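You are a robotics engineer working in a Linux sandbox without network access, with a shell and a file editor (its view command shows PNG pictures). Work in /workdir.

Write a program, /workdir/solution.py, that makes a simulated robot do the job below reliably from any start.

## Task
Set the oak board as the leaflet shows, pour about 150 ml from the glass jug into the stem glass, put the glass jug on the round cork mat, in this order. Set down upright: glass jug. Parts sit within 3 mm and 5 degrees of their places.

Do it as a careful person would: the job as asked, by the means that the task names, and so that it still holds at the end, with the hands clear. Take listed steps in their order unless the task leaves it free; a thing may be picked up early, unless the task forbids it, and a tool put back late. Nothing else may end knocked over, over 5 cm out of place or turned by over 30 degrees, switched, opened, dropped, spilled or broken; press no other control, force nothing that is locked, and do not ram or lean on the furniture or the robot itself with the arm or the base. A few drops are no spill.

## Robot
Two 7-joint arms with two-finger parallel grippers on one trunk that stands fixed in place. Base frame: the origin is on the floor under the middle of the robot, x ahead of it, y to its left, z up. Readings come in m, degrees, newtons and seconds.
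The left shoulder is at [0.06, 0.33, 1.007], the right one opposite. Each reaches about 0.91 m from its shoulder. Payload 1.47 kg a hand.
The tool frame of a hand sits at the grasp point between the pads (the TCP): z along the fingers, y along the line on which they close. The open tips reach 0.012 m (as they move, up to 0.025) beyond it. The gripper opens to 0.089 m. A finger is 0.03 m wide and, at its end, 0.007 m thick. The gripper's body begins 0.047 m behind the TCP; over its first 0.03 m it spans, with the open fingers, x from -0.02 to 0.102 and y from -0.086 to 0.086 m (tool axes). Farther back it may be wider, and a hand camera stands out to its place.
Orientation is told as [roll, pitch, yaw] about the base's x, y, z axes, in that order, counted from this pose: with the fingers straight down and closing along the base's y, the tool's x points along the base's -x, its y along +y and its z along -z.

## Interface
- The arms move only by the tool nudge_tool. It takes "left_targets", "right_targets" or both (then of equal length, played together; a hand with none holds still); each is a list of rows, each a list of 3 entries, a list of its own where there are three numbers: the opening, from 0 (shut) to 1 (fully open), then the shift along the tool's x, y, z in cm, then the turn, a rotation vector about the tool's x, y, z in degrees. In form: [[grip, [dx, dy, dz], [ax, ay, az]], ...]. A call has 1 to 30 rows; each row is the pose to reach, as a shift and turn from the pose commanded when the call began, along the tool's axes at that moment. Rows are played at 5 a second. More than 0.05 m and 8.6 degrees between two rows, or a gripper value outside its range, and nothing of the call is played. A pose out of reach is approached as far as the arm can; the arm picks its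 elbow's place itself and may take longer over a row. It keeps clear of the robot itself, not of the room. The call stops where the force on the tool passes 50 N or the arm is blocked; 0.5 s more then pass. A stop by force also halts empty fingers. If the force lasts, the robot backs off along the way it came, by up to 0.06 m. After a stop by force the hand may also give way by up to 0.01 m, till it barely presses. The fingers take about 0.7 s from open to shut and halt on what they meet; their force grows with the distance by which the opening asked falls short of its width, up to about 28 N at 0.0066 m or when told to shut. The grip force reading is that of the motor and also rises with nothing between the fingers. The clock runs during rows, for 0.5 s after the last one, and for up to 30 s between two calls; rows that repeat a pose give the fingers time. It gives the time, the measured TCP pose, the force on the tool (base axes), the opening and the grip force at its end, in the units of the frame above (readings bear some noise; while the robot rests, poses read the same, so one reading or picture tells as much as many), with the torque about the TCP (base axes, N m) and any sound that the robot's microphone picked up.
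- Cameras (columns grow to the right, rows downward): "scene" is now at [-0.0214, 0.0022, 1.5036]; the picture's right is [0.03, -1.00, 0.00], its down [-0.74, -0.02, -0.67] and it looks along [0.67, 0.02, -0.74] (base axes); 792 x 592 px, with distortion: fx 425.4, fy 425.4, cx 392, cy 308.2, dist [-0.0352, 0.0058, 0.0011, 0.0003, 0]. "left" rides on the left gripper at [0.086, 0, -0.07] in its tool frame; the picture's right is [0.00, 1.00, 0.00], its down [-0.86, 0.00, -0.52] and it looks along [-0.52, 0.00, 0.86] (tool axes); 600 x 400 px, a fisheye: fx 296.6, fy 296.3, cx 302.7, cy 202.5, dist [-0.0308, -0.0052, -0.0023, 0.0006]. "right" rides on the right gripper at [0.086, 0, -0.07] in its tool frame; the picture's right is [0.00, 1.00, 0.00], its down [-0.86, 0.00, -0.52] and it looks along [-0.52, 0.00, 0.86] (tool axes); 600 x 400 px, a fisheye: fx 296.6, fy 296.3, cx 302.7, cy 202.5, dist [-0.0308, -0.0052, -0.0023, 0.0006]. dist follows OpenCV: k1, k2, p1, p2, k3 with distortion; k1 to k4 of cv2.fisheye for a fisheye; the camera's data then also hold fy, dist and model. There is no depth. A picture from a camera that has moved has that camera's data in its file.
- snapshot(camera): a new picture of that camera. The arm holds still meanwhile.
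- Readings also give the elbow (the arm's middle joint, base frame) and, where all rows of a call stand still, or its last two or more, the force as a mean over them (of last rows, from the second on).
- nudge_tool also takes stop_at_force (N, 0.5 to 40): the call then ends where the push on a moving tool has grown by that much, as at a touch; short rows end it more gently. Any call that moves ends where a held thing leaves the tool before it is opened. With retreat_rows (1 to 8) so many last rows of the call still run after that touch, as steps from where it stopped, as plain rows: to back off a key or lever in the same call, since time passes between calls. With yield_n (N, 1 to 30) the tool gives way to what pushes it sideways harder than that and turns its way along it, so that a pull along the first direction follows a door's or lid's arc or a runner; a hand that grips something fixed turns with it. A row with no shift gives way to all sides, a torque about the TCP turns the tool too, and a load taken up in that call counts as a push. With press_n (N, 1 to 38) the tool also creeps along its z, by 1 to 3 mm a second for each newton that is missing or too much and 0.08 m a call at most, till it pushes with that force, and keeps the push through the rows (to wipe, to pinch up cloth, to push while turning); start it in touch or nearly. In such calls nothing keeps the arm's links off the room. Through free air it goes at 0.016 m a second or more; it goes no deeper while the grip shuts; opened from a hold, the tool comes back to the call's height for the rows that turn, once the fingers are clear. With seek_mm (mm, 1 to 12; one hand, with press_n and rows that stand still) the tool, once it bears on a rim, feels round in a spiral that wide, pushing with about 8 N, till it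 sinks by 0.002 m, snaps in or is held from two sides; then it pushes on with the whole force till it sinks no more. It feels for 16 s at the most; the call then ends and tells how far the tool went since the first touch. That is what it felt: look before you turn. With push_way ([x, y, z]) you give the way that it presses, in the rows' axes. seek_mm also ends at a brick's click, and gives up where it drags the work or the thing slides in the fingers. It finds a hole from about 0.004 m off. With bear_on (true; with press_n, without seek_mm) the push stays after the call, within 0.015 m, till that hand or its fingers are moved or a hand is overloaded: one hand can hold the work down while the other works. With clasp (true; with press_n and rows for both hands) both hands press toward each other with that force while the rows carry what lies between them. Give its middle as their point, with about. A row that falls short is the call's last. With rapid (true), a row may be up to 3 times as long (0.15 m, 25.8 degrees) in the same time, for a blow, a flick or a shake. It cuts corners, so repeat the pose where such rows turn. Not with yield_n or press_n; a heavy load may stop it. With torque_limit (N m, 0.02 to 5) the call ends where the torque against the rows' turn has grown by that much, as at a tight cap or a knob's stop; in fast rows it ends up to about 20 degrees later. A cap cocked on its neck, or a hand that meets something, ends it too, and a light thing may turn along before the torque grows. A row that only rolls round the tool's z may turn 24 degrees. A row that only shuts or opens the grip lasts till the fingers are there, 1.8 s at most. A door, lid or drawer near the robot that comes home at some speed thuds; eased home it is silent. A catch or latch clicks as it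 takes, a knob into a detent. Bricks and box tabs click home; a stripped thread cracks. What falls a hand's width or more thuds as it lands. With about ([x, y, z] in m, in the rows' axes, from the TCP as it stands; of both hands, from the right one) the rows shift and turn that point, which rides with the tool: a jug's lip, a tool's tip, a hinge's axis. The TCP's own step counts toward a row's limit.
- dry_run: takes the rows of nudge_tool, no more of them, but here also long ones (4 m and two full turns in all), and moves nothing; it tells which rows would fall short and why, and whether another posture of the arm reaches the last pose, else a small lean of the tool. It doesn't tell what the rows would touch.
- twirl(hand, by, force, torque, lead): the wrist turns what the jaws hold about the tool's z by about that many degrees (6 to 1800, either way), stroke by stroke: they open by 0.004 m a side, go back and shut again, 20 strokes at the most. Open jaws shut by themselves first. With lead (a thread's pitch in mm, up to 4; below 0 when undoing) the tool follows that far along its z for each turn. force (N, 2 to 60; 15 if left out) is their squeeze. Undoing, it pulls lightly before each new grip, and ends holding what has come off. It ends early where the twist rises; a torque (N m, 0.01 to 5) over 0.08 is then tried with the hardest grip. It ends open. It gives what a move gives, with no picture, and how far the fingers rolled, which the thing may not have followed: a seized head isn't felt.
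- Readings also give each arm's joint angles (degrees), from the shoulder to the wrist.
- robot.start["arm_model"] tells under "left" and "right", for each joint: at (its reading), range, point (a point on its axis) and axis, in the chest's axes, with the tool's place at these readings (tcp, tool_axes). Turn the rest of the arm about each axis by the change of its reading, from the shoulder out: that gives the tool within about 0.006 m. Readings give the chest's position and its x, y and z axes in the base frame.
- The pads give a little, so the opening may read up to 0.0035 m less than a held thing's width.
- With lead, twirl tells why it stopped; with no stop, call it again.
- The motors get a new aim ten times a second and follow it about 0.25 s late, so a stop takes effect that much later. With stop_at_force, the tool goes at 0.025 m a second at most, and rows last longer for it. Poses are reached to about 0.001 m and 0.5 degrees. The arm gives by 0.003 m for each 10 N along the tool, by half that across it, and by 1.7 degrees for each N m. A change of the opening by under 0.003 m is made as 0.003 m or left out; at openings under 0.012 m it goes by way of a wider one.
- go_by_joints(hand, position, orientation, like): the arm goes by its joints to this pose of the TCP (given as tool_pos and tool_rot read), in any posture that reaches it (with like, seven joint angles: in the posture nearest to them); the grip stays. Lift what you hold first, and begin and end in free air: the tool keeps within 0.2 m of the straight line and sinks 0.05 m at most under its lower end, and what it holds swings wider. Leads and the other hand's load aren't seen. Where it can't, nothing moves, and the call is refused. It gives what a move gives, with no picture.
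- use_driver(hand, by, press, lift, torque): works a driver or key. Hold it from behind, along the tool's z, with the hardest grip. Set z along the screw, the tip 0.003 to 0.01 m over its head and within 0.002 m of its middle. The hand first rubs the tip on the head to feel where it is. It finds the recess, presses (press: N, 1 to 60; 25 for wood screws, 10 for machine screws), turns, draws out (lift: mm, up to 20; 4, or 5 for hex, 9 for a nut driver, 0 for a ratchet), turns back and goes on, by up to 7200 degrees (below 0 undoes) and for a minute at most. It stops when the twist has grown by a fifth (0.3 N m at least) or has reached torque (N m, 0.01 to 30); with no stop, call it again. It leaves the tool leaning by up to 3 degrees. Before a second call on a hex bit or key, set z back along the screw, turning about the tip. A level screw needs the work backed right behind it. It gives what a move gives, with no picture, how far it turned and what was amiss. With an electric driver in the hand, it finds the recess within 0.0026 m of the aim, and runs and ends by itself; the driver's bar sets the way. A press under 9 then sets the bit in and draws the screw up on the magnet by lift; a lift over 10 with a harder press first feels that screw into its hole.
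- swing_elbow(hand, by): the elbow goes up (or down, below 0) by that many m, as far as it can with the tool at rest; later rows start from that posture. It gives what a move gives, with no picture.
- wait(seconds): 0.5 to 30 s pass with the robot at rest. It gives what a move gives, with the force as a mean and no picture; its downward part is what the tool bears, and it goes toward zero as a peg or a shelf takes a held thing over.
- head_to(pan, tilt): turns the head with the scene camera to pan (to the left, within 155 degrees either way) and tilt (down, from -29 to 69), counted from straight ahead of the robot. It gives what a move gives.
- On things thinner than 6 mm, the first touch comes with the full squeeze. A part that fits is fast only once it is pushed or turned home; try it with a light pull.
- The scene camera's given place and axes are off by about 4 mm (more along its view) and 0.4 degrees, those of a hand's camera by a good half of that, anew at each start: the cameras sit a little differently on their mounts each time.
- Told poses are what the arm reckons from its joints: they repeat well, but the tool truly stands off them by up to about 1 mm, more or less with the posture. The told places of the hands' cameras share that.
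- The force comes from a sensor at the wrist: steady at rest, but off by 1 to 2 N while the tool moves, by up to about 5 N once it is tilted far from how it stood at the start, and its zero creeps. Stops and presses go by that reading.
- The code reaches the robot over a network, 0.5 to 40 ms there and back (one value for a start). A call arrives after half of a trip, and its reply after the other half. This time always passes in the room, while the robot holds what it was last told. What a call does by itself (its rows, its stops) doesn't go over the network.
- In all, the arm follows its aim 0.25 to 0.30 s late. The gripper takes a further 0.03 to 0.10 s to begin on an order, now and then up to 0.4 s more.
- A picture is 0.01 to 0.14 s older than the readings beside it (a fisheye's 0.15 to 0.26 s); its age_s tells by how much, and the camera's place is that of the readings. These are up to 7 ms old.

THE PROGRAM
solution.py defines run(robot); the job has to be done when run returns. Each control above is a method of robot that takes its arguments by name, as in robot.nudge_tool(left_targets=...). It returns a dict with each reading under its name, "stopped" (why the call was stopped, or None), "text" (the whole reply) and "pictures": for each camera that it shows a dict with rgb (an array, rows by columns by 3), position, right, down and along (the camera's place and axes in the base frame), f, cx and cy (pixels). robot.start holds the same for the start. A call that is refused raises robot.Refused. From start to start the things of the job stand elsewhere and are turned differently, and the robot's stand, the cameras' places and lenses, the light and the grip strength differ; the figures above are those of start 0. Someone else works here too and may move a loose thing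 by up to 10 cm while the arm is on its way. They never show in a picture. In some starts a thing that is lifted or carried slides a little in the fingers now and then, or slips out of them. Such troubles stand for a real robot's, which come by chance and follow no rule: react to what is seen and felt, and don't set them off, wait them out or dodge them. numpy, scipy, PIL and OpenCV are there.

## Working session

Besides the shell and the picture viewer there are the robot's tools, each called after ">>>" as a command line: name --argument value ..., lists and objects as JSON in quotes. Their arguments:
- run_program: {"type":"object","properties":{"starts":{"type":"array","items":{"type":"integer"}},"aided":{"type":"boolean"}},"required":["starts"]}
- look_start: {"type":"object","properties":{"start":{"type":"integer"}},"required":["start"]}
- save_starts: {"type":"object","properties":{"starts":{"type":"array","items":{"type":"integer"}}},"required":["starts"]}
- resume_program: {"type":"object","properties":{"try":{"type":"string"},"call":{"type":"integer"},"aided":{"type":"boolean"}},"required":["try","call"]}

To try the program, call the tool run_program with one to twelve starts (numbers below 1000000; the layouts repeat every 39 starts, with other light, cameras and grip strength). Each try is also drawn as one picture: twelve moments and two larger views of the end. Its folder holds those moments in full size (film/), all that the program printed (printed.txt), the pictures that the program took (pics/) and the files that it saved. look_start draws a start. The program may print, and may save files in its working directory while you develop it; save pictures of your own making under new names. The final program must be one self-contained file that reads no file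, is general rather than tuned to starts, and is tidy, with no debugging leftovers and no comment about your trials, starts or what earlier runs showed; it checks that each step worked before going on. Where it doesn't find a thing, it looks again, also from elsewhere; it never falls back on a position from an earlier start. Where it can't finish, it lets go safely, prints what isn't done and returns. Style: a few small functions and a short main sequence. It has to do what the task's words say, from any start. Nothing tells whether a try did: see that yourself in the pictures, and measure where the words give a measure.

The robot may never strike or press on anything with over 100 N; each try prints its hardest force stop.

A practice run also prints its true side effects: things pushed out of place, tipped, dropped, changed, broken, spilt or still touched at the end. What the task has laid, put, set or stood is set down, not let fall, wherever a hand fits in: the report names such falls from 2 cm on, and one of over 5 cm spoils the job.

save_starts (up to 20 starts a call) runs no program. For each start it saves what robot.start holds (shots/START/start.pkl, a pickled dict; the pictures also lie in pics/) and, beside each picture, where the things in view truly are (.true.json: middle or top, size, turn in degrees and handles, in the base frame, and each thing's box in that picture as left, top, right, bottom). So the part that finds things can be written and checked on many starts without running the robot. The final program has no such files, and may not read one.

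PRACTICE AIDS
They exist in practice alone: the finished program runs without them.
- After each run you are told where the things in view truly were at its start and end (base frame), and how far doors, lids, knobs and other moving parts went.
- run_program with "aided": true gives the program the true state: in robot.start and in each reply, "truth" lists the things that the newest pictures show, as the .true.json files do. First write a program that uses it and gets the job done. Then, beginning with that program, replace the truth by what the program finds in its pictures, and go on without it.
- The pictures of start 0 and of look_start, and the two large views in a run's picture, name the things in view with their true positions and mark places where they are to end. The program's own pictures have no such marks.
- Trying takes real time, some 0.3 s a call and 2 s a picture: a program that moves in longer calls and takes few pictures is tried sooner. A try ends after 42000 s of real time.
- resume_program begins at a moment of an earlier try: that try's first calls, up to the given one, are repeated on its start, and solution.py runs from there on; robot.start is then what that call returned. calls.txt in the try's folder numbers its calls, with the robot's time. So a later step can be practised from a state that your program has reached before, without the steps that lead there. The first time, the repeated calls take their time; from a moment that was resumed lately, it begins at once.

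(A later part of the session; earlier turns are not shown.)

```bash
cd /workdir && cat src/10_geometry.py src/20_vision.py src/22_shapes.py
```

```text
"""Set the smoothie board as its leaflet shows, pour 150 ml, put the jug on the cork mat.

Lengths are in metres. A pose is a 4 x 4 matrix in the base frame; most helpers take stacks of them.
"""
from collections import namedtuple
from copy import copy
from functools import partial
from itertools import product

import cv2
import numpy as np
from numpy.linalg import inv, norm
from scipy.optimize import least_squares
from scipy.spatial import cKDTree
from scipy.spatial.transform import Rotation


class Trouble(Exception):
    """A step did not work. The message tells what was seen or felt; stray is a thing that has to be looked for."""

    def __init__(self, message, stray=None):
        super().__init__(message)
        self.stray = stray


# ---------------------------------------------------------------- geometry

def pose(rotvec=(0, 0, 0), place=(0, 0, 0)):
    rotvec, place = np.broadcast_arrays(np.asarray(rotvec, float), np.asarray(place, float))
    out = np.zeros(place.shape[:-1] + (4, 4))
    out[..., :3, :3] = Rotation.from_rotvec(rotvec.reshape(-1, 3).copy()).as_matrix().reshape(place.shape + (3,))
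    out[..., :3, 3], out[..., 3, 3] = place, 1
    return out


def shift(x=0.0, y=0.0, z=0.0):
    return pose(place=np.stack(np.broadcast_arrays(x, y, z), -1))


def turn(axis, degrees):
    return pose(np.radians(degrees)[..., None] * np.eye(3)["xyz".index(axis)])


def rotvec_of(poses):
    return Rotation.from_matrix(poses[..., :3, :3].reshape(-1, 3, 3)).as_rotvec().reshape(poses.shape[:-2] + (3,))


def carry(poses, points):
    """Points given in the frames of poses, told in the outer frame."""
    return points @ np.swapaxes(poses[..., :3, :3], -1, -2) + poses[..., None, :3, 3]


def unit(v):
    return v / (norm(v, axis=-1, keepdims=True) + 1e-12)


def grid(*ranges):
    return [g.ravel() for g in np.meshgrid(*ranges, indexing="ij")]


def apart(a, b):
    """Distance and angle (degrees) between poses."""
    return norm(a[..., :3, 3] - b[..., :3, 3], axis=-1), np.degrees(norm(rotvec_of(inv(a) @ b), axis=-1))


def tilt_of(poses):
    return np.degrees(np.arccos(np.clip(poses[..., 2, 2], -1, 1)))


def upright(placed):
    """The pose, set straight by the least turn."""
    return pose(np.radians(tilt_of(placed)) * unit(np.cross(placed[:3, 2], (0, 0, 1))), placed[:3, 3]) @ pose(rotvec_of(placed))


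def steps(corners, length=0.02, angle=6.0):
    """Poses along straight legs through the corners, without the first corner."""
    out = []
    for a, b in zip(corners, corners[1:]):
        far, wide = apart(a, b)
        count = int(max(np.max(far) / length, np.max(wide) / angle)) + 1
        twist, way = rotvec_of(inv(a) @ b), b[..., :3, 3] - a[..., :3, 3]
        out += [pose(place=way * t) @ a @ pose(twist * t) for t in np.arange(1, count + 1) / count]
    return np.array(out)


def hand_turn(heading, pitch, flip=0):
    """Fingers toward the heading and pitched down; the camera is on top, or below with flip 180."""
    return turn("z", heading) @ turn("y", np.add(pitch, 90)) @ turn("z", np.add(flip, 180))


Solid = namedtuple("Solid", "pose half soft", defaults=[False])  # a soft one is only kept out of where that can be done


def distance(solid, points):
    """Signed distance to a box (three half sizes), a cylinder (radius, half height) or a ball (radius)."""
    local = (points - solid.pose[:3, 3]) @ solid.pose[:3, :3]
    folded = 4 - len(solid.half)
    local = np.concatenate([norm(local[..., :folded], axis=-1, keepdims=True), local[..., folded:]], -1)
    out = np.abs(local) - solid.half
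    return norm(np.maximum(out, 0), axis=-1) + np.minimum(out.max(-1), 0)


def clearance(solids, balls, enough=0.05):
    """Least gap between the solids and each set of balls (x, y, z, radius), counted up to enough."""
    flat = balls.reshape(-1, 4)
    gap = np.full(len(flat), enough)
    for solid in solids:
        offset = flat[:, :3] - solid.pose[:3, 3]
        near = np.einsum("ij,ij->i", offset, offset) < (norm(solid.half) + flat[:, 3] + enough) ** 2
        gap[near] = np.minimum(gap[near], distance(solid, flat[near, :3]) - flat[near, 3])
    return gap.reshape(balls.shape[:-1]).min(-1)


def as_solids(balls):
    return [Solid(pose(place=ball[:3]), ball[3:]) for ball in balls.reshape(-1, 4)]


def carry_balls(poses, balls):
    centres = carry(poses, balls[:, :3])
    return np.concatenate([centres, np.broadcast_to(balls[:, 3:], centres.shape[:-1] + (1,))], -1)


# ---------------------------------------------------------------- seeing

NARROW, WIDE = (5, 3, 2, 1.2, 1.2), (10, 7, 5, 3, 2, 1.2, 1.2)  # pixels searched round an outline, round by round


class View:
    """A picture with its camera, and a mask of where it is free of the robot's own parts."""

    def __init__(self, picture):
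        axes = np.column_stack([picture["right"], picture["down"], picture["along"]])
        self.pose = pose(Rotation.from_matrix(axes).as_rotvec(), picture["position"])
        self.focal, self.centre = np.array([picture["f"], picture["fy"]]), np.array([picture["cx"], picture["cy"]])
        self.bend, self.fisheye = picture["dist"], picture["model"] == "fisheye"
        self.rgb = cv2.GaussianBlur(picture["rgb"].astype(np.float32), (0, 0), 0.6)
        self.soft = np.log(cv2.GaussianBlur(self.rgb, (0, 0), 1.2) + 20)
        self.free = cv2.erode(np.float32(cv2.blur(self.rgb, (5, 5)).max(-1) > 6), np.ones((9, 9)))
        self.free[-32:], self.hole = 0, None

    def pixels(self, local):
        """Pixels of points given in the camera's frame."""
        x, y, z = np.moveaxis(local, -1, 0)
        k = self.bend
        if self.fisheye:
            radius = np.hypot(x, y) + 1e-12
            angle = np.minimum(np.arctan2(radius, z), 1.5)
            scale = angle * np.polyval([k[3], k[2], k[1], k[0], 1], angle ** 2) / radius
            return np.stack([x * scale, y * scale], -1) * self.focal + self.centre
        x, y = x / np.maximum(z, 0.02), y / np.maximum(z, 0.02)
        square = x * x + y * y
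        scale = np.polyval([k[4], k[1], k[0], 1], square) + 2 * k[2] * y + 2 * k[3] * x
        return np.stack([x * scale + k[3] * square, y * scale + k[2] * square], -1) * self.focal + self.centre

    def project(self, points):
        return self.pixels((points - self.pose[:3, 3]) @ self.pose[:3, :3])

    def shows(self, points):
        """Whether points are in free sight; with a hole (middle of its rim, radius), those under it only through it."""
        seen = sample(self.free, self.project(points)) > 0.99
        if self.hole:
            (middle, radius), sight = self.hole, self.pose[:3, 3] - points
            depth = middle[2] - points[..., 2]
            crossing = points + sight * (depth / sight[..., 2])[..., None]
            seen &= (depth < 0) | (norm(crossing - middle, axis=-1) < radius - 0.001)
        return seen

    def hide(self, balls):
        """Mask the hull of the balls."""
        around = unit(np.column_stack(grid(*[(-1, 0, 1)] * 3)))
        local = carry(inv(self.pose), (balls[:, None, :3] + (balls[:, None, 3:] + 0.001) * around).reshape(-1, 3))
        if local[:, 2].min() > 0.02 and (self.fisheye or unit(local)[:, 2].min() > 0.4):
            cv2.fillConvexPoly(self.free, cv2.convexHull(np.int32(self.pixels(local))), 0)


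def sample(image, pixels):
    flat = pixels.reshape(-1, 2).astype(np.float32)
    padded = np.resize(flat, (len(flat) // 1024 + 1, 1024, 2))
    values = cv2.remap(image, padded, None, cv2.INTER_LINEAR).reshape((-1,) + image.shape[2:])
    return values[:len(flat)].reshape(pixels.shape[:-1] + image.shape[2:])


def edge_strength(view, pixels, normals, contrasts, offsets):
    """How strong an edge of the expected contrast (zero: any) is at offsets along each normal."""
    along = normals[..., ::-1] * (1, -1)
    spots = pixels[..., None, :] + offsets[:, None] * normals[..., None, :]
    inner, outer = (sum(sample(view.rgb, spots + (side * normals + t * along)[..., None, :]) for t in (-1.2, 0, 1.2))
                    for side in (-0.8, 0.8))
    step = 2 * (inner - outer) / (inner + outer + 120)
    signed = np.maximum(0, np.sum(step * unit(contrasts)[..., None, :], -1))
    sharp = np.where(contrasts.any(-1)[..., None], signed, norm(step, axis=-1))
    return sharp * (inner + outer + 120).mean(-1) / (inner + outer + 120).mean((-1, -2))[..., None]


def trace(view, shape, placed):
    """A shape's outline, placed in the camera's frame: points, pixels, outward normals and contrasts."""
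    points, tangents, contrasts = shape.outline(inv(placed)[:3, 3])
    pixels = view.pixels(carry(placed, points))
    normals = unit(view.pixels(carry(placed, points + 1e-4 * tangents)) - pixels)[:, ::-1] * (-1, 1)
    seen = view.shows(carry(view.pose @ placed, points))
    return points[seen], pixels[seen], normals[seen], contrasts[seen]


def align(sights, place, spread, spans=NARROW):
    """Fit parameters so that shapes lie on the edges in their views.

    sights are pairs of a view and a shape, place(x, view, shape) gives a shape's pose in the camera's
    frame, spread tells how far each parameter may be off. Gives x and the share of outline that was found.
    """
    spread = np.asarray(spread, float)
    x, share = np.zeros(len(spread)), 0.0
    for span in spans:
        offsets = np.arange(-2 * span, 2 * span + 0.01, 0.1 if span < 2 else 0.5)
        rows, misses, weights = [], [], []
        for view, shape in sights:
            points, pixels, normals, contrasts = trace(view, shape, place(x * spread, view, shape))
            strength = edge_strength(view, pixels, normals, contrasts, offsets)
            peak = (strength >= np.roll(strength, 1, 1)) & (strength > np.roll(strength, -1, 1))
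            peak[:, [0, -1]] = False
            worth = peak * strength ** 2 / (strength ** 2 + shape.faint ** 2)
            best = np.argmax(worth * strength ** 0.5 * np.exp(-0.5 * (offsets / span) ** 2), 1)
            moved = np.array([place((x + 0.01 * e) * spread, view, shape) for e in np.eye(len(x))])
            rows.append(100 * np.sum((view.pixels(carry(moved, points)) - pixels) * normals, -1).T)
            misses.append(offsets[best])
            weights.append(worth[np.arange(len(best)), best])
        rows, misses, weights = map(np.concatenate, (rows, misses, weights))
        step = np.zeros(len(x))
        for slack in (span, span / 2, span / 3, span / 3):
            trust = weights / (1 + ((misses - rows @ step) / slack) ** 2) ** 2
            step = np.linalg.solve(rows.T * trust @ rows + np.eye(len(x)), rows.T * trust @ misses - x)
        x = x + step
        share = np.sum(weights * (np.abs(misses - rows @ step) < 0.9)) / (len(weights) + 5)
    return x * spread, share


def nudge_of(x):
    """The small motion with shift x[:3] and turn x[3:] (degrees)."""
    return pose(np.radians(x[..., 3:6]), x[..., :3])


def likeness(shape, views, poses, count=None):
    """For each pose, how well the colours inside the shape stand out from those beside it (at most 1)."""
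    inside, outside, contrasts = (part[:count] for part in shape.probes)
    total, seen = 0.0, 0.5
    for view in views:
        faced = shape.facing(poses, view.pose[:3, 3])
        a, b = (view.project(carry(faced, points)) for points in (inside, outside))
        free = sample(view.free, a) * sample(view.free, b) > 0.99
        if view.hole:
            free &= view.shows(carry(faced, inside))
        step = np.sum((sample(view.soft, a) - sample(view.soft, b)) * contrasts, -1)
        total, seen = total + np.mean(free * np.clip(step, -1, 1), -1), seen + free.mean(-1)
    return total / seen


def sharpness(shape, views, placed):
    """How much edge lies right under the outline of a shape."""
    strength = np.concatenate([edge_strength(view, *trace(view, shape, inv(view.pose) @ placed)[1:], np.zeros(1)) for view in views])
    return np.sum(strength / (strength + shape.faint)) / (len(strength) + 5)


# ---------------------------------------------------------------- shapes
# A contrast weighs the step in log red, green and blue from beside a thing to inside it; a clear step makes 1.

ANY, DARKER, PALER, GREYER, PINKER = (0, 0, 0), (-0.9, -0.9, -0.9), (0, 0.5, 3), (-3, 0, 2), (1.4, -2.8, 1.4)
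REDDER, GREENER, WARMER, GLASSY, HAZY = np.array([2.2, -2.2, 0]), (-3.5, 3.5, 0), (7, 0, -7), (-10, 0, 14), (-4.5, 0, 14)


def circle(radius, z=0.0, centre=(0, 0)):
    """Points and tangents of a level circle, counter-clockwise as seen from above."""
    a = np.linspace(0, 2 * np.pi, int(1500 * radius) + 8, endpoint=False)
    return (np.column_stack([centre[0] + radius * np.cos(a), centre[1] + radius * np.sin(a), z + 0 * a]),
            np.column_stack([-np.sin(a), np.cos(a), 0 * a]))


def line(a, b, count=8):
    t = (np.arange(count)[:, None] + 0.5) / count
    return a + t * np.subtract(b, a), np.tile(unit(np.subtract(b, a)), (count, 1))


def polyline(corners, step):
    return [np.vstack(part) for part in zip(*(line(a, b, int(norm(b - a) / step)) for a, b in zip(corners, corners[1:])))]


def oblong(frame, width, depth):
    corners = np.array([(-1, 1, 0), (-1, -1, 0), (1, -1, 0), (1, 1, 0), (-1, 1, 0)]) * (width / 2, depth / 2, 0)
    return polyline(carry(frame, corners), (width + depth) / 48)


def mixed(parts, count):
    """So many rows of the parts, in an order that is well spread from the first row on."""
    rows = np.int32((0.3 + 0.618 * np.arange(count)) % 1 * len(parts[0]))
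    return [part[rows] for part in parts]


class Drawing:
    """A shape whose outline is the same from everywhere: strokes of (points, tangents, contrast)."""

    def __init__(self, strokes, faint=0.08):
        self.faint = faint
        self.parts = [np.concatenate([np.broadcast_to(s[i], s[0].shape) for s in strokes]) for i in range(3)]
        points, tangents, contrasts = mixed(self.parts, 80)
        beside = 0.007 * unit(np.cross(tangents, (0, 0, 1)))
        self.probes = points - beside, points + beside, contrasts

    def facing(self, poses, eye):
        return poses

    def outline(self, eye):
        return self.parts


class Plank(Drawing):
    """A slab's top edge and strokes on its top. The sides that face the eye show as a dark band under that edge."""

    def __init__(self, edge, strokes):
        super().__init__([edge, edge, *strokes])
        self.count = len(edge[0])

    def outline(self, eye):
        points, tangents, contrasts = (part.copy() for part in self.parts)
        near = np.flatnonzero(np.cross(tangents, eye - points)[:self.count, 2] < 0)
        points[near, 2], contrasts[near + self.count] = 0, 1
        return points, tangents, contrasts


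OPEN, LINE, CAP, RIM = range(4)


class Lathe:
    """A shape turned about z, from bands of (profile as (z, radius) in mm, contrast, lower end, upper end).
    An end is OPEN (not seen), a LINE on the near side, a solid CAP, or a glass RIM that is seen all round."""

    def __init__(self, bands, faint=0.08, step=0.002):
        self.faint, sides, rings = faint, [], []
        for profile, contrast, *ends in bands:
            z, radius = np.transpose(profile) / 1000
            for i, way, end in zip((0, -1), (-1, 1), ends):
                points, tangents = circle(radius[i], z[i])
                rings.append(np.column_stack([points, tangents, np.tile([way, end, *contrast], (len(points), 1))]))
            run = np.r_[0, np.cumsum(np.hypot(np.diff(z), np.diff(radius)))]
            at = np.arange(0.001, run[-1], step) + [[0], [-0.001], [0.001]]
            z, radius = np.interp(at, run, z), np.interp(at, run, radius)
            slope = (radius[2] - radius[1]) / (z[2] - z[1])
            sides.append(np.column_stack([z[0], radius[0], slope, np.tile(contrast, (len(slope), 1))]))
        self.sides, self.rings = np.vstack(sides), np.vstack(rings)
        rows = np.repeat(mixed([self.sides[self.sides[:, 3:].any(1)]], 34)[0], 2, 0)
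        z, radius, a = rows[:, 0], rows[:, 1], np.radians(np.resize([70, -70, 25, -25], len(rows)))
        inner, outer = 0.92 * radius - 0.002, np.sign(a) * (radius + 0.007)
        self.probes = np.column_stack([inner * np.cos(a), inner * np.sin(a), z]), np.column_stack([0 * z, outer, z]), rows[:, 3:]

    def facing(self, poses, eye):
        """The poses, spun so that their x points toward the eye."""
        toward = np.einsum("...ij,...i->...j", poses[..., :3, :2], eye - poses[..., :3, 3])
        return poses @ turn("z", np.degrees(np.arctan2(toward[..., 1], toward[..., 0])))

    def outline(self, eye):
        z, radius, slope = self.sides[:, :3].T
        cosine = (radius + slope * (eye[2] - z)) / (np.hypot(*eye[:2]) + 1e-9)
        shown = np.abs(cosine) < 1
        strokes = []
        for side in (1, -1):
            a = np.arctan2(eye[1], eye[0]) + side * np.arccos(cosine[shown])
            points = np.column_stack([radius[shown] * np.cos(a), radius[shown] * np.sin(a), z[shown]])
            outward = np.column_stack([np.cos(a), np.sin(a), -slope[shown]])
            strokes.append((points, unit(np.cross(eye - points, outward)), self.sides[shown, 3:]))
        points, tangents, (way, end) = self.rings[:, :3], self.rings[:, 3:6], self.rings[:, 6:8].T
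        sight = unit(eye - points)
        near, bare = np.sum(sight[:, :2] * unit(points[:, :2]), 1), (end == CAP) & (way * sight[:, 2] > 0)
        contrasts = self.rings[:, 8:] * np.where((end == RIM) | bare & (near > 0), 0, -way * np.sign(near))[:, None]
        shown = (end == RIM) | bare | (end != OPEN) & (near > 0.1)
        strokes.append((points[shown], tangents[shown], contrasts[shown]))
        return [np.concatenate(part) for part in zip(*strokes)]


class Lump(Lathe):
    """A convex turned shape of one colour: only its silhouette shows."""

    def outline(self, eye):
        sight = unit(eye - (0, 0, self.sides[:, 0].mean()))
        outward = unit(circle(0.04)[0]) @ np.linalg.svd(sight[None])[2][[1, 2, 0]]
        z, radius = self.sides[np.argmax(self.sides[:, :2] @ [outward[:, 2], norm(outward[:, :2], axis=1)], 0), :2].T
        points = np.column_stack([radius[:, None] * unit(outward[:, :2]), z])
        return points, np.cross(sight, outward), np.tile(self.sides[0, 3:], (len(z), 1))
```

```bash
cd /workdir && cat src/30_arm.py src/35_motion.py
```

```text
# ---------------------------------------------------------------- the arms

FULL_OPENING, SLACK, ROOM = 0.089, 0.012, 0.025  # slack: by how much the fingers open beyond a thing; room: kept on the way
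LENS = shift(0.086, 0, -0.07) @ turn("y", -31.13) @ turn("z", 90)
EASY_JOINTS = np.radians([[-70, 110], [-60, 95], [-50, 50], [25, 160], [-130, 130], [-80, 165], [0, 0]])
TRUNK = [Solid(shift(-0.1, 0, 1.1), (0.09, 0.5)), Solid(shift(-0.04, 0, 1.5), (0.1, 0.08)),
         Solid(shift(0.06, 0.33, 0.9), (0.085, 0.18)), Solid(shift(0.06, -0.33, 0.9), (0.085, 0.18))]


def tip_reach(opening):
    """How far the fingertips stand beyond the TCP; they swing on links 55 mm long."""
    return np.sqrt(0.055 ** 2 - (opening / 2 - 0.009) ** 2) - 0.03


def hand_balls(opening):
    """Balls that fill the fingers, their links, the body, the camera and the flange, in the tool frame."""
    y, z = opening / 2, tip_reach(opening)
    half = [(x, y + r, z - back, r) for back, r in ((0.003, 0.0035), (0.014, 0.0055), (0.025, 0.006), (0.036, 0.006))
            for x in (r - 0.016, 0, 0.016 - r)]
    half += [(0, y + 0.016, z - 0.052, 0.017), (0, 0.8 * y + 0.037, z - 0.072, 0.017), (0, y / 2 + 0.045, -0.08, 0.016),
             (0, 0.028, -0.069, 0.026), (0, 0.025, -0.1, 0.032)]
    middle = [(0, 0, -0.069, 0.026), (0.09, 0, -0.086, 0.026), (0.055, 0, -0.105, 0.016), (-0.04, 0, -0.098, 0.028),
              (0, 0, -0.14, 0.05), (0, 0, -0.2, 0.05), (0, 0, -0.25, 0.055)]
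    return np.vstack([half, np.multiply(half, (1, -1, 1, 1)), middle])


class Chain:
    """Kinematics of one arm, for stacks of joint angles (radians)."""

    def __init__(self, start, side):
        model = start["arm_model"][side]
        self.chest = pose(Rotation.from_matrix(np.transpose(start["chest axes"])).as_rotvec(), start["chest position"])
        self.zero, self.limits = np.radians(model["at"]), np.radians(model["range"])
        self.points, self.axes = np.array(model["point"]), unit(np.array(model["axis"]))
        self.tool = pose(Rotation.from_matrix(np.transpose(model["tool_axes"])).as_rotvec(), model["tcp"])
        self.samples = np.random.default_rng(0).uniform(*EASY_JOINTS.T, (40000, 7))
        self.index = cKDTree(self.key(self.forward(self.samples)[0]))

    @staticmethod
    def key(tools):
        return np.concatenate([tools[..., :3, 3] - 0.25 * tools[..., :3, 2], 0.2 * tools[..., :3, 2]], -1)

    def forward(self, q):
        """The tool's pose, and each joint's point and axis."""
        rot, origin = np.broadcast_to(self.chest[:3, :3], q.shape[:-1] + (3, 3)), self.chest[:3, 3]
        points, axes = [], []
        for j, (point, axis) in enumerate(zip(self.points, self.axes)):
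            points.append(rot @ point + origin)
            axes.append(rot @ axis)
            angle, cross = (q[..., j] - self.zero[j])[..., None, None], np.cross(np.eye(3), axis)
            rot = rot @ (np.eye(3) + np.sin(angle) * cross + (1 - np.cos(angle)) * (cross @ cross))
            origin = points[-1] - rot @ point
        frame = pose(place=origin)
        frame[..., :3, :3] = rot
        return frame @ self.tool, np.stack(points, -2), np.stack(axes, -2)

    def solve(self, q, goals, rounds=2):
        """The least change of q that reaches the goals, as the controller picks it, and whether it does."""
        for left in range(rounds, -1, -1):
            tools, points, axes = self.forward(q)
            miss = np.concatenate([goals[..., :3, 3] - tools[..., :3, 3], 0.3 * rotvec_of(goals @ inv(tools))], -1)
            if not left:
                return q, norm(miss, axis=-1) < 0.001
            rows = np.concatenate([np.cross(axes, tools[..., None, :3, 3] - points), 0.3 * axes], -1)
            step = (rows @ np.linalg.solve(np.swapaxes(rows, -1, -2) @ rows + 2e-5 * np.eye(6), miss[..., None]))[..., 0]
            q = q + step / np.maximum(1, np.abs(step).max(-1, keepdims=True) / 0.5)

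    def postures(self, goals, count=10):
        """Several postures for each goal, and which of them reach it."""
        q = self.samples[self.index.query(self.key(goals), count)[1]]
        tools, _, axes = self.forward(q)
        goals = goals[..., None, :, :]
        q[..., 6] = np.sum(rotvec_of(goals @ inv(tools)) * axes[..., 6, :], -1)
        q, reached = self.solve(q, goals, 7)
        return (q + np.pi) % (2 * np.pi) - np.pi, reached

    def follow(self, q, path):
        """The postures along a path of tool poses, and whether all of it is reached without a lurch."""
        trail, good = [q], True
        for goal in path:
            q, reached = self.solve(q, goal)
            good = good & reached & (np.abs(q - trail[-1]).max(-1) < 0.35)
            trail.append(q)
        return np.array(trail), good

    def strain(self, q):
        """How awkward a posture is: near a joint's end, stretched, or with the elbow swung far over."""
        room = np.degrees(np.minimum(q - self.limits[:, 0], self.limits[:, 1] - q).min(-1))
        room = np.minimum(room, np.degrees(q[..., 3]) - 24)
        return np.where(room < 4, np.inf, (np.maximum(0, 25 - room) / 18) ** 2 + 0.2 * q[..., 2] ** 2 + 0.05 * q[..., 4] ** 2)

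    def balls(self, q):
        """Balls that fill the upper arm (the first two), the forearm and the wrist."""
        _, points, axes = self.forward(q)
        shoulder, elbow, wrist = points[..., 1, :], points[..., 3, :], points[..., 5, :]
        bend = wrist + axes[..., 4, :] * 0.7 * np.sum((elbow - wrist) * axes[..., 4, :], -1, keepdims=True)
        centres = [(shoulder + points[..., 2, :]) / 2, elbow, bend, (2 * bend + wrist) / 3, (bend + 2 * wrist) / 3, wrist]
        radii = np.broadcast_to([[0.09], [0.095], [0.07], [0.06], [0.075], [0.075]], q.shape[:-1] + (6, 1))
        return np.concatenate([np.stack(centres, -2), radii], -1)



def finger_outline():
    """Edges of the open fingers that stand against the background in the hand's own picture."""
    edges = np.array([[(15, 50.9, 10.5), (15, 47.4, 10.5)], [(11, 44.4, 10.35), (-11, 44.4, 10.35)],
                      [(-15, 44.75, 8), (-15, 44.75, -22)], [(15, 52.1, 0), (15, 52.1, 10)],
                      [(15, 53.05, -22), (15, 53.05, -7)]])
    return Drawing([(*line(a / 1000, b / 1000, int(norm(b - a))), DARKER)
                    for a, b in [*edges, *edges[:, ::-1] * (1, -1, 1)]], faint=0.2)


class Arm:
    """One arm with its gripper and its camera."""

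    def __init__(self, robot, side):
        self.robot, self.side, self.chain = robot, side, Chain(robot.start, side)
        self.outward, self.dice = 1 if side == "left" else -1, np.random.default_rng(0)
        self.opening, self.held, self.hold, self.visited = FULL_OPENING, None, None, []
        self.read(robot.start)
        sight = View(robot.start["pictures"][side]), finger_outline()
        error, _ = align([sight], lambda x, *_: inv(LENS @ nudge_of(x)), [0.002] * 3 + [0.2] * 3, WIDE)
        self.lens = LENS @ nudge_of(error)

    def read(self, reply):
        turned = Rotation.from_euler("xyz", reply[f"{self.side}_tool_rot"], degrees=True)
        self.tool = pose(turned.as_rotvec(), reply[f"{self.side}_tool_pos"]) @ turn("y", 180)
        self.q, self.width = np.radians(reply[f"{self.side}_joint angles"]), reply[f"{self.side}_width"]
        self.squeeze, stopped = reply[f"{self.side}_finger_force"], reply.get("stopped")
        if self.held and ("left the tool" in (stopped or "") or self.width < 0.003):
            lost, self.held = self.held, None
            lost.pose = self.tool @ self.hold
            raise Trouble(f"the {lost.name} slipped out of the hand", lost)
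        return stopped

    def wait(self):
        """Come to rest. Gives the force of the grip."""
        self.read(self.robot.wait(seconds=0.5))
        return self.squeeze

    def play(self, path, **options):
        """Run through the poses, five a second. Tells why it stopped, if it did."""
        for first in range(0, len(path), 30):
            rows = [[min(self.opening / FULL_OPENING, 1), list(100 * step[:3, 3]), list(np.degrees(rotvec_of(step)))]
                    for step in inv(self.tool) @ path[first:first + 30]]
            stopped = self.read(self.robot.nudge_tool(**{f"{self.side}_targets": rows}, **options))
            if stopped or apart(self.tool, path[:first + 30][-1])[0] > 0.008:
                return stopped or "out of reach"

    def move(self, *corners, length=0.02, angle=6.0, **options):
        """Go in straight legs through free air and come to rest."""
        stopped = self.play([*steps([self.tool, *corners], length, angle), corners[-1], corners[-1]], **options)
        far, wide = apart(self.tool, corners[-1])
        if stopped or far > 0.005 or wide > 3:
            raise Trouble(f"the {self.side} hand fell {1000 * far:.0f} mm and {wide:.0f} degrees short ({stopped})")

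    def grip(self, opening):
        self.opening = opening
        self.play([self.tool] * 3)

    def close_on(self, thing, width, grasp):
        """Grip a thing; a soft one step by step, until the fingers just feel it. The pads centre it between them."""
        for squeeze, enough in zip(thing.squeezes, np.linspace(0.65, 0.2, len(thing.squeezes))):
            self.grip(max(0, width - squeeze))
            if np.mean([self.wait() for _ in range(3)]) > enough and abs(self.width - width) < 0.002 + width / 10:
                off = inv(self.tool) @ thing.pose @ grasp
                self.held, self.hold = thing, pose(rotvec_of(off) * (0, 1, 0), off[:3, 3] * (1, 0, 1)) @ inv(grasp)
                return
            self.grip(max(width, self.width) + self.dice.uniform(0.005, SLACK))
        raise Trouble(f"the fingers did not find the {thing.name}")

    def foot(self):
        return (self.tool @ self.hold)[:3, 3]

    def steer(self, foot, length=0.002, **options):
        """Shift the held thing so that its foot comes to that point. Gives how far above that it ends."""
        goal = pose(place=foot - self.foot()) @ self.tool
        self.play(steps([self.tool, goal], length), **options)
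        self.wait()
        return self.foot()[2] - foot[2]

    def load(self):
        return carry_balls(self.hold, self.held.balls()) if self.held else np.zeros((0, 4))

    def balls(self, q, hand=None):
        hand = np.vstack([hand_balls(self.width), self.load()]) if hand is None else hand
        return np.concatenate([self.chain.balls(q), carry_balls(self.chain.forward(q)[0], hand)], -2)

    def solids(self):
        hand = hand_balls(self.width)
        rough = np.vstack([(0, 0, 0, 0.02 + self.width / 2), hand[hand[:, 3] > 0.01] + (0, 0, 0, 0.008), self.load()])
        return as_solids(self.balls(self.q, rough))

    def gap(self, q, solids, hand=None):
        balls = self.balls(q, hand)
        return np.minimum(clearance(solids, balls), clearance(TRUNK, balls[..., 2:, :]))

    def leg_gap(self, a, b, solids):
        """The least gap on joint moves from a to b; negative where the tool strays further than the robot lets it."""
        share = np.linspace(0, 1, 28)[:, None, None]
        trail = a + (b - a) * share
        if not trail.size:
            return np.zeros(0)
        places = self.chain.forward(trail)[0][..., :3, 3]
        stray = norm(places - places[0] - (places[-1] - places[0]) * share, axis=-1).max(0)
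        sink = places[[0, -1], :, 2].min(0) - places[..., 2].min(0)
        return np.where((stray < 0.18) & (sink < 0.04), self.gap(trail, solids).min(0), -1)

    def route(self, q, solids, wary):
        """Postures that lead to q by joint moves well clear of the solids (if wary, of the soft ones too), or None."""
        ends = np.array([self.q, q])
        balls = self.balls(ends)
        solids = [solid for solid in solids if not solid.soft or wary and clearance([solid], balls).min() > ROOM]
        margin = min(ROOM, *self.gap(ends, solids) - 0.003)
        if self.leg_gap(self.q, q[None], solids)[0] > margin:
            return [q]
        for spread in (0.15, 0.25, 0.35, 0.5, 0.7, 0.7):
            vias = self.q + (q - self.q) * self.dice.uniform(0, 1, (100, 1)) + self.dice.normal(0, spread, (100, 7))
            vias = np.vstack([vias, *self.visited[-6:]])
            vias = vias[np.isfinite(self.chain.strain(vias)) & (self.gap(vias, solids) > margin)]
            a, b = grid(np.flatnonzero(self.leg_gap(self.q, vias, solids) > margin), np.flatnonzero(self.leg_gap(vias, q, solids) > margin))
            length = norm(vias[a] - self.q, axis=1) + norm(vias[b] - vias[a], axis=1) + norm(q - vias[b], axis=1) + 2 * (a != b)
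            pairs = np.column_stack([a, b])[np.argsort(length)[:100]]
            pairs = pairs[self.leg_gap(vias[pairs[:, 0]], vias[pairs[:, 1]], solids) > margin]
            if len(pairs):
                return [*vias[list(dict.fromkeys(pairs[0]))], q]

    def swing(self, q, splits=3):
        """One joint move; what the robot refuses as a whole is asked for in halves."""
        goal = self.chain.forward(q)[0]
        angles = Rotation.from_rotvec(rotvec_of(goal @ turn("y", 180))).as_euler("xyz", degrees=True)
        try:
            stopped = self.read(self.robot.go_by_joints(hand=self.side, position=list(goal[:3, 3]),
                                                        orientation=list(angles), like=list(np.degrees(q))))
        except self.robot.Refused as refusal:
            stopped = self.swing((self.q + q) / 2, splits - 1) or self.swing(q, splits - 1) if splits else refusal
        if stopped:
            raise Trouble(f"the {self.side} arm did not get there ({stopped})")

    def jump(self, postures, solids):
        """Go to the first of the postures to which there is a free way."""
        route = next(filter(None, (self.route(q, solids, wary) for q in postures for wary in (True, False))), None)
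        if route is None:
            raise Trouble(f"no free way for the {self.side} arm")
        for q in route:
            self.visited.append(self.q)
            self.swing(q)
        self.wait()

    def reach(self, goals, solids, cost=0.0):
        """Go to whichever of the goals comes easiest."""
        q, reached = self.chain.postures(goals, 4)
        cost = np.reshape(cost, (-1, 1)) + self.chain.strain(q) + 0.4 * np.abs(q - self.q).max(-1)
        able = reached & np.isfinite(cost)
        hard = [solid for solid in solids if not solid.soft]
        able[able] = self.gap(q[able], hard) > ROOM + 0.005
        q, cost = q[able], cost[able] + 3 * (self.gap(q[able], solids) < ROOM + 0.005)
        some = np.argsort(cost)[np.unique(np.int32(np.linspace(0, 1, 60, endpoint=False)[:len(q)] ** 2 * len(q)))]
        blocked = self.leg_gap(self.q, q[some], hard) < ROOM
        self.jump([*q[some[np.argsort(cost[some] + 1.5 * blocked)[:9:3]]], *q[some[~blocked][:1]]], solids)

    def rest(self, solids):
        goals = shift(0.45, 0.5 * self.outward, 1.1) @ hand_turn(np.arange(0, 360, 45), 90)
        if not self.held and apart(self.tool, goals[0])[0] > 0.02:
            self.reach(goals, solids)

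    def mask(self, view):
        balls = np.vstack([carry_balls(self.tool, hand_balls(self.width)), self.chain.balls(self.q)])
        for part in np.split(balls, [12, 14, 17, 29, 31, *range(34, len(balls))]):
            view.hide(part)

    def look(self):
        view = View(self.robot.snapshot(camera=self.side)["pictures"][self.side])
        view.pose = self.tool @ self.lens
        self.mask(view)
        return view

    def peek(self, spot, reach, elevation, solids, across=()):
        """A picture of the spot from about that distance and elevation, with little in the way, and across those directions."""
        heading, higher, further, roll = grid(np.arange(-120, 121, 15), (0, 12, 24), (1, 1.35, 1.8, 2.4), (0, 90, 180, 270))
        cameras = pose(place=spot) @ hand_turn(heading, elevation + higher, roll) @ shift(z=-reach * further)
        sights = cameras[:, :3, 2]
        lines = np.insert(spot - sights[:, None] * np.arange(0.02, 0.2, 0.015)[:, None], 3, 0.02, 2)
        tall = [solid for solid in solids if not solid.soft and distance(solid, spot) > 0 and solid.pose[2, 3] > TABLE + 0.015]
        hidden = clearance(tall, lines[:, :, None]) < 0
        alike = sum(np.abs(sights @ unit(direction)) ** 3 for direction in across)
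        tools = cameras @ turn("x", -6) @ inv(LENS)
        low = tools[:, 2, 3] < 2 * spot[2] - TABLE + 0.02
        self.reach(tools, solids, higher / 20 + 2 * further + np.minimum(0.6 * hidden.sum(1), 3) + 5 * alike + low + self.dice.uniform(0, 0.5, len(low)))
        return self.look()
```

```bash
cd /workdir && cat src/38_things.py
```

```text
# ---------------------------------------------------------------- the things of the job

TABLE, BOARD_TOP, HOLE_DEPTH = 0.74, 0.024, 0.014
HOLES = {"sesame jar": (0, 40, 41), "hemp jar": (62, 40, 41), "chia jar": (124, 40, 41), "goji dish": (112, -34, 55),
         "strawberry": (50, -38, 33.5), "scoop": (-4, -38, 13), "glass": (-100, 0, 69.75),
         "red straw": (-44, 56, 8.9), "green straw": (-44, -56, 8.9)}  # x, y and width in mm, as on the leaflet
LEVEL = np.array([1, 1, 0.02, 0.02, 0.02, 1])  # share of the leeway that a thing has as it slides on the table
Grips = namedtuple("Grips", "width tools")


def grips(width, heights, pitches, inset, aside=0.0, flips=(0, 180)):
    """Tool poses in a thing's frame: its axis, at those heights, lies inset behind the fingertips."""
    height, pitch, flip = grid(heights, pitches, flips)
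    return Grips(width, shift(z=height) @ hand_turn(0, pitch) @ shift(aside, 0, inset - tip_reach(width)) @ turn("z", flip))


def drum(radius, bottom, top):
    return Solid(shift(z=(bottom + top) / 2), (radius, (top - bottom) / 2))


def slab(width, depth, height):
    return Solid(shift(z=height / 2), (width / 2, depth / 2, height / 2))


class Thing:
    """Something on the table. Its frame is at its foot, with z along its axis.

    rests: the ways it can lie, as (tilt, height of its middle, number of headings to try).
    leeway: how far a guess of its pose may be off (m and degrees). props: where along it small stands hold it up.
    holds: the grips, best kind first. makeshifts: grips that only do for setting it aside.
    squeezes: by how much less than its width to shut. wobble: the tilt from which it rights itself.
    ends: its frames that look alike. drop: how far above its seat it may be let go.
    play, lean: how far from its seat and from upright it may show. plain: the share of its outline that shows at the least in close views.
    """
    leeway, props, squeezes, wobble = (0.004, 0.004, 0.004, 6, 6, 6), (), (FULL_OPENING,), 5
    ends, makeshifts, drop, play, lean, plain = np.eye(4)[None], [], 0.0, 0.003, 4.5, 0.37

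    def __init__(self, name):
        self.name, self.pose = name, None

    def solids(self):
        return [] if self.pose is None else [Solid(self.pose @ part.pose, part.half) for part in self.body]

    def balls(self):
        radius = max(part.half[0] for part in self.body)
        return np.array([(0, 0, z, 1.1 * radius) for z in np.linspace(0.7 * radius, self.height - 0.7 * radius, 9)])

    def middle(self, poses):
        return (poses @ shift(z=self.height / 2))[..., :3, 3]

    def nudged(self, poses, x):
        middle = self.middle(poses)
        return pose(place=middle) @ nudge_of(x) @ pose(place=-middle) @ poses

    def fit(self, views, guess, spans=NARROW, loose=1.0):
        """The pose near the guess whose outline lies on the edges, and the share of the outline that does."""
        x, share = align([(view, self.shape) for view in views],
                         lambda x, view, _: inv(view.pose) @ self.nudged(guess, x), np.multiply(self.leeway, loose), spans)
        return self.nudged(guess, x), share

    def best_fit(self, views, guesses, loose=1.0):
        """The best of the fits from the guesses; the first guess is the likeliest."""
        fits = [self.fit(views, guess, WIDE, loose) for guess in guesses]
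        return max(fits, key=lambda fit: fit[1] + likeness(self.shape, views, fit[0]) / 2 + 0.03 * (fit is fits[0]))

    def score(self, views, poses):
        return likeness(self.shape, views, poses)

    def ways(self):
        """All ways to rest, with the middle over the origin."""
        return np.concatenate([shift(z=middle) @ turn("z", np.arange(count) * 360 / count) @ turn("y", tilt)
                               for tilt, middle, count in self.rests]) @ shift(z=-self.height / 2)

    def search(self, views, spots, hunches=np.zeros((0, 4, 4))):
        """The best fit among the hunches and all ways to rest on the spots."""
        poses = (pose(place=spots)[:, None] @ self.ways()).reshape(-1, 4, 4)
        for count, keep in ((6, 30000), (18, 5000)):
            poses = poses[np.argsort(-likeness(self.shape, views, poses, count))[:keep]]
        poses = poses[np.argsort(-self.score(views, poses))[:1000]]
        marks = np.hstack([self.middle(poses), 0.02 * poses[:, :3, 2], 0.02 * poses[:, :3, 0]])
        poses = poses[~np.tril(norm(marks - marks[:, None], axis=-1) < 0.02, -1).any(1)][:24]
        dice = np.random.default_rng(0)
        for size in (0.9, 0.7, 0.5, 0.4, 0.3):
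            tries = self.nudged(poses, dice.normal(0, self.leeway, (30, 1, 6)) * LEVEL * np.linspace(0, size, 30)[:, None, None])
            poses = tries[likeness(self.shape, views, tries).argmax(0), np.arange(len(poses))]
        return max((self.fit(views, guess) for guess in (*poses, *hunches)),
                   key=lambda fit: self.score(views, fit[0]) * fit[1])

    def study(self, views):
        """Take from close views what a plain fit doesn't tell."""
        if tilt_of(self.pose) < self.wobble:
            self.pose, _ = self.fit(views, upright(self.pose @ shift(z=self.height / 2)) @ shift(z=-self.height / 2),
                                    loose=(1, 1, 1, 0.01, 0.01, 0.01))


class Flat(Thing):
    leeway, plain = (0.005, 0.005, 0.0005, 0.1, 0.1, 2), 0.2

    def seats(self, thing):
        """Whether the thing is at its place; heights show less well than the rest."""
        off = thing.middle(thing.pose) - thing.middle(self.seat(thing))
        return norm(off * (1, 1, 0.5)) < thing.play and tilt_of(thing.pose) < thing.lean

    def hole(self, thing):
        """The middle of the rim and the radius of the hole that takes the thing, if there is one."""
        if thing.name in HOLES:
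            return self.seat(thing)[:3, 3] + (0, 0, HOLE_DEPTH), HOLES[thing.name][2] / 2000


class Board(Flat):
    height, rests, body = BOARD_TOP, [(0, BOARD_TOP / 2, 60)], [slab(0.32, 0.16, BOARD_TOP)]
    rims = [(*circle(width / 2000, BOARD_TOP, (x / 1000, y / 1000)), DARKER) for x, y, width in HOLES.values()]
    shape = Plank((*oblong(shift(z=BOARD_TOP), 0.32, 0.16), (3, 0, -6)), rims + 3 * [rim for rim in rims if len(rim[0]) < 20])

    def seat(self, part):
        """Where the part ends; its x points to the board's front edge."""
        x, y, _ = np.divide(HOLES[part.name], 1000)
        return self.pose @ shift(x, y, BOARD_TOP - HOLE_DEPTH) @ turn("z", -90)

    def takes(self, thing):
        """Whether the thing has its foot in its hole, though it may lean."""
        return thing.name in HOLES and apart(thing.pose, self.seat(thing))[0] < 0.006


class GreyMat(Flat):
    height, rests, body = 0.008, [(0, 0.004, 31)], [slab(0.24, 0.26, 0.008)]
    shape = Drawing([(*oblong(shift(z=0.006), 0.24, 0.26), GREYER)])


class CorkMat(Flat):
    height, rests, body = 0.008, [(0, 0.004, 1)], [drum(0.06, 0, 0.008)]
    shape = Drawing([(*circle(0.061, 0.004), WARMER)], faint=0.03)

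    def seat(self, _):
        return self.pose @ shift(z=self.height)


class Leaflet(Thing):
    leeway, plain, sheet = Flat.leeway, Flat.plain, shift(z=0.003) @ turn("x", 60.5) @ shift(y=0.15)
    height, rests, shape = 0, [(0, 0, 60)], Drawing([(*oblong(sheet, 0.42, 0.3), PALER)])
    body = [Solid(sheet, (0.22, 0.16, 0.01)), Solid(shift(0, 0.12, 0.06), (0.21, 0.06, 0.06))]


class Jar(Thing):
    height, rests, body = 0.0845, [(0, 0.042, 1), (90, 0.02, 18)], [drum(0.02, 0, 0.0845)]
    holds, plain = [grips(0.04, (0.05, 0.062), range(-45, 91, 15), 0.007)], 0.25
    labels = {"sesame jar": (PALER, (0.05, 0.2, 0.38)), "hemp jar": (GREENER, (-0.4, -0.03, -0.05)),
              "chia jar": (DARKER, (-0.68, -0.48, -0.16))}  # contrast to the background, log colour over the cork's

    def __init__(self, name):
        super().__init__(name)
        self.shape = Lathe([([(29, 20.2), (57, 20.2)], self.labels[name][0], LINE, LINE),
                            ([(68, 16.6), (84.5, 17.7)], WARMER, LINE, CAP), ([(11, 16.6), (27, 16.6)], ANY, LINE, OPEN)])
        inside, outside, contrasts = self.shape.probes
        own = np.arange(len(inside)) % 6 < 2  # these set the glass against the jar's own cork, whatever lies behind
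        outside[own], contrasts[own] = inside[own] * (0.9, 0.9, 0) + (0, 0, 0.078), (-4, 0, 4)
        inside[own, 2] = np.resize([0.05, 0.05, 0.02, 0.02, 0.06, 0.06], own.sum())

    def score(self, views, poses):
        """Nothing counts where the label is more like another jar's."""
        points, tint, seen = self.shape.probes[0], 0.0, 1e-6
        for view in views:
            pixels = view.project(carry(self.shape.facing(poses, view.pose[:3, 3]), points))
            colours, free = sample(view.soft, pixels), sample(view.free, pixels).mean(-1, keepdims=True) > 0.8
            label, cork = (np.median(colours[..., part, :], -2) for part in (abs(points[:, 2] - 0.043) < 0.014, points[:, 2] > 0.065))
            tint, seen = tint + free * (label - cork), seen + free
        off = (tint / seen)[..., None, :] - [colour for _, colour in self.labels.values()]
        nearest = norm(off - 0.65 * off.mean(-1, keepdims=True), axis=-1).argmin(-1)
        return super().score(views, poses) * (nearest == list(self.labels).index(self.name))


class Dish(Thing):
    height, rests, body = 0.044, [(0, 0.022, 1), (14, 0.023, 6)], [drum(0.027, 0, 0.044)]
    holds = [grips(0.054, (0.031, 0.038), range(45, 91, 15), 0.008)]
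    shape = Lathe([([(4, 23.6), (39, 23.6)], 1.5 * REDDER, LINE, OPEN), ([(0, 27), (44, 27)], ANY, CAP, CAP)], 0.05)


class Strawberry(Thing):
    height, rests = 0.027, [(0, 0.0135, 1), (45, 0.015, 8), (120, 0.012, 8)]
    body = [drum(0.0145, 0, 0.012), drum(0.0125, 0.012, 0.027)]
    leeway, squeezes = (0.004, 0.004, 0.004, 25, 25, 25), np.linspace(0.0007, 0.0025, 7)
    wobble, drop, play = 20, 0.018, 0.004
    holds = [grips(0.029, (0.008, 0.01), range(-45, 91, 15), 0.004, 0.008), grips(0.025, (0.017,), (90,), 0.001)]
    shape = Lump([([(-0.6, 9.7), (0, 10.5), (2, 12.5), (4, 13.6), (7, 14.2), (12, 13.4), (15.5, 12), (19, 10), (22, 7.7),
                    (25, 4.9), (26.5, 2.6), (27.1, 0.5)], REDDER / 2.2, OPEN, OPEN)], step=0.0005)

    def search(self, views, *where):
        """It is nearly round, so every way that it may lie is fitted."""
        centre = (super().search(views, *where)[0] @ shift(z=0.011))[:3, 3]
        guesses = pose(rotvec_of(self.ways()), centre) @ shift(z=-0.011)
        return max((self.fit(views, guess) for guess in guesses), key=lambda fit: sharpness(self.shape, views, fit[0]))


class Scoop(Thing):
    """The half-open bowl faces along its x."""
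    height, rests, body = 0.092, [(88, 0.01, 30)], [drum(0.006, 0, 0.058), drum(0.01, 0.058, 0.092)]
    holds = [grips(0.012, (0.036, 0.04), range(45, 66, 10), 0.006, -0.012, 180),
             grips(0.012, (0.036, 0.04), range(15, 66, 10), 0.006, -0.012),
             grips(0.012, (0.036, 0.043), range(15, 66, 10), 0.004, -0.015)]
    props, plain, top = (0.015, 0.05), 0.5, grips(0.0204, (0.084,), range(45, 91, 15), 0.007)
    shape = Lathe([([(0, 6), (57, 6), (61, 7.3), (64, 10), (79, 10.2), (92, 9)], (1, 1.5, -0.7), CAP, OPEN)])
    shape.sides[:, 3:] = shape.rings[:, 8:] = ANY  # its colour helps to find it on a mat, but not against the board
    arc = carry(turn("z", np.arange(60, 301, 30)), np.array([(0.009, 0, 0.092)]))[:, 0]
    cut = np.array([(5.2, 8.2, 65), (5.3, 8.8, 79), (4.6, 7.7, 92)]) / 1000
    lip = Drawing([(*polyline(arc, 0.0005), ANY), (*polyline(cut, 0.001), ANY), (*polyline(cut * (1, -1, 1), 0.001), ANY)], 0.15)

    def study(self, views):
        self.pose = max(self.pose @ turn("z", np.arange(0, 360, 1.5)), key=lambda spun: sharpness(self.lip, views, spun))


class Glass(Thing):
    height, rests, plain = 0.17, [(0, 0.085, 1)], 0.29
    body = [drum(0.035, 0, 0.004), drum(0.005, 0, 0.072), drum(0.027, 0.072, 0.085), drum(0.0345, 0.085, 0.17)]
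    holds = [grips(0.01, (0.036, 0.042), (15, 20, 23, 26), 0.008, 0, 0)]
    makeshifts = [grips(0.069, (0.115,), range(15, 76, 15), 0.012)]
    bowl = np.array([(75.6, 14.6), (79, 21), (88, 28.5), (98, 32.4), (110, 34.3), (122, 34.7), (134, 34.4), (146, 33.4), (170, 31.5)])
    shape = Lathe([(bowl, HAZY, OPEN, OPEN), ([(12, 4.8), (68, 4.8)], HAZY, OPEN, OPEN),
                   ([(1.3, 34.4), (2, 34.4)], ANY, RIM, OPEN)], 0.02)
    inside = np.array([(74, 4), (75.5, 11), (78, 17), (82, 22.2), (88, 26.6), (98, 30.6), (110, 32.6), (122, 33), (134, 32.7), (170, 29.9)])

    def filling(self, view):
        """The millilitres in it, from how far up its far wall is pink."""
        z, around = np.arange(74, 170, 0.25), np.radians(np.arange(120, 241, 8))[:, None]
        radius = np.interp(z, *self.inside.T)
        wall = np.stack([radius * np.cos(around), radius * np.sin(around), z + 0 * around], -1) / 1000
        pink = sample(view.soft, view.project(carry(self.shape.facing(self.pose, view.pose[:3, 3]), wall))) @ PINKER > 0.3
        level = np.argmax(np.cumsum(pink.mean(0) - 0.55))
        return np.pi * np.sum(radius[:level] ** 2) * 0.25 / 1000


class Straw(Thing):
    height, rests, body = 0.19, [(90, 0.01, 25)], [drum(0.004, 0, 0.19)]
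    holds = [grips(0.008, (0.065, 0.08, 0.1), range(10, 71, 10), 0.0065, -0.009, 180),  # the camera has to see its foot
             grips(0.008, (0.12, 0.175), range(10, 81, 10), 0.0065, -0.009, 180),
             grips(0.008, (0.06, 0.09, 0.12, 0.175), range(10, 61, 10), 0.003, -0.015, 180)]
    leeway, props, plain = (0.003, 0.003, 0.004, 2, 2, 2), (0.042, 0.148), 0.3
    top, play, lean = grips(0.008, (0.19,), range(5, 36, 10), 0.012, 0.004, 180), 0.004, 1.2
    squeezes = (0.0006, 0.0006, 0.0007, 0.0007, 0.0008, 0.0008, 0.0008)
    ends = shift(z=(0, height)) @ turn("x", (0, 180))

    def __init__(self, name, colour):
        super().__init__(name)
        borders = np.r_[0, (12.5 + 15 * np.arange(12)[:, None] + (-2.65, 2.65)).ravel(), 190]
        self.shape = Lathe([([(a, 4), (b, 4)], colour, LINE, LINE) for a, b in borders.reshape(-1, 2)])
        inside, outside, _ = self.shape.probes  # some set the last stripes against where the next ones would be
        inside[::3, 2] = np.resize((0.005, 0.185), len(inside[::3]))
        outside[::3] = inside[::3] + np.sign(inside[::3, 2:] - 0.1) * (0, 0, 0.015)

    def search(self, views, *where):
        """The stripes repeat, so the best fit is also slid along itself."""
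        slid = super().search(views, *where)[0] @ shift(z=np.arange(-50, 51) / 1000)
        return self.fit(views, slid[np.argmax(self.score(views, slid))], (2, 1.2, 1.2))

    def study(self, views):
        self.pose = min(self.pose @ self.ends, key=tilt_of)


class Jug(Thing):
    """The spout points along its x."""
    height, rests, plain, play = 0.12, [(0, 0.06, 1)], 0.33, 0.008
    handle = np.array([(-41, 0, 104), (-60, 0, 103), (-67.5, 0, 95), (-68.3, 0, 52), (-65, 0, 42), (-58, 0, 38), (-39, 0, 29.5)]) / 1000
    body = [drum(0.036, 0, 0.12), drum(0.038, 0.1, 0.12), Solid(shift(0.038, 0, 0.112), (0.01,)),
            *(Solid(pose(place=point), (0.0065,)) for point in polyline(handle, 0.006)[0])]
    holds = [grips(0.072, (0.05, 0.068), (5, 15, 25), 0.012), grips(0.074, (0.09, 0.1), range(45, 91, 15), 0.012)]
    shape = Lathe([([(4, 31.5), (60, 33.2)], 1.5 * REDDER, LINE, OPEN), ([(85, 36.7), (120, 37.9)], HAZY, OPEN, RIM)], 0.03)
    drained = Lathe(4 * [([(4, 31.5), (16, 31.9)], PINKER, LINE, OPEN)] + [([(45, 35.3), (120, 37.9)], HAZY, OPEN, RIM)], 0.03)

    def balls(self):
        return np.vstack([super().balls(), np.insert(self.handle, 3, 0.01, 1)])

    def study(self, views):
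        """The handle shows as two thin bright lines."""
        super().study(views)
        spun, shine = self.pose @ turn("z", np.arange(360)), 0.0
        points, tangents = polyline(self.handle, 0.002)
        middles, along = carry(spun, points), carry(pose(rotvec_of(spun)), tangents)
        for view in views:
            aside = np.multiply.outer((1, -1), unit(np.cross(along, middles - view.pose[:3, 3])))
            inner, on, outer = (sample(view.soft, view.project(middles + r * aside)) @ GLASSY for r in (0.0023, 0.0053, 0.0083))
            ridge = np.clip(np.minimum(on - outer, on - inner + 0.1), -0.1, 0.3)
            shine = shine + np.mean(ridge * sample(view.free, view.project(middles)), (0, 2))
        self.pose = spun[np.argmax(shine)]
```

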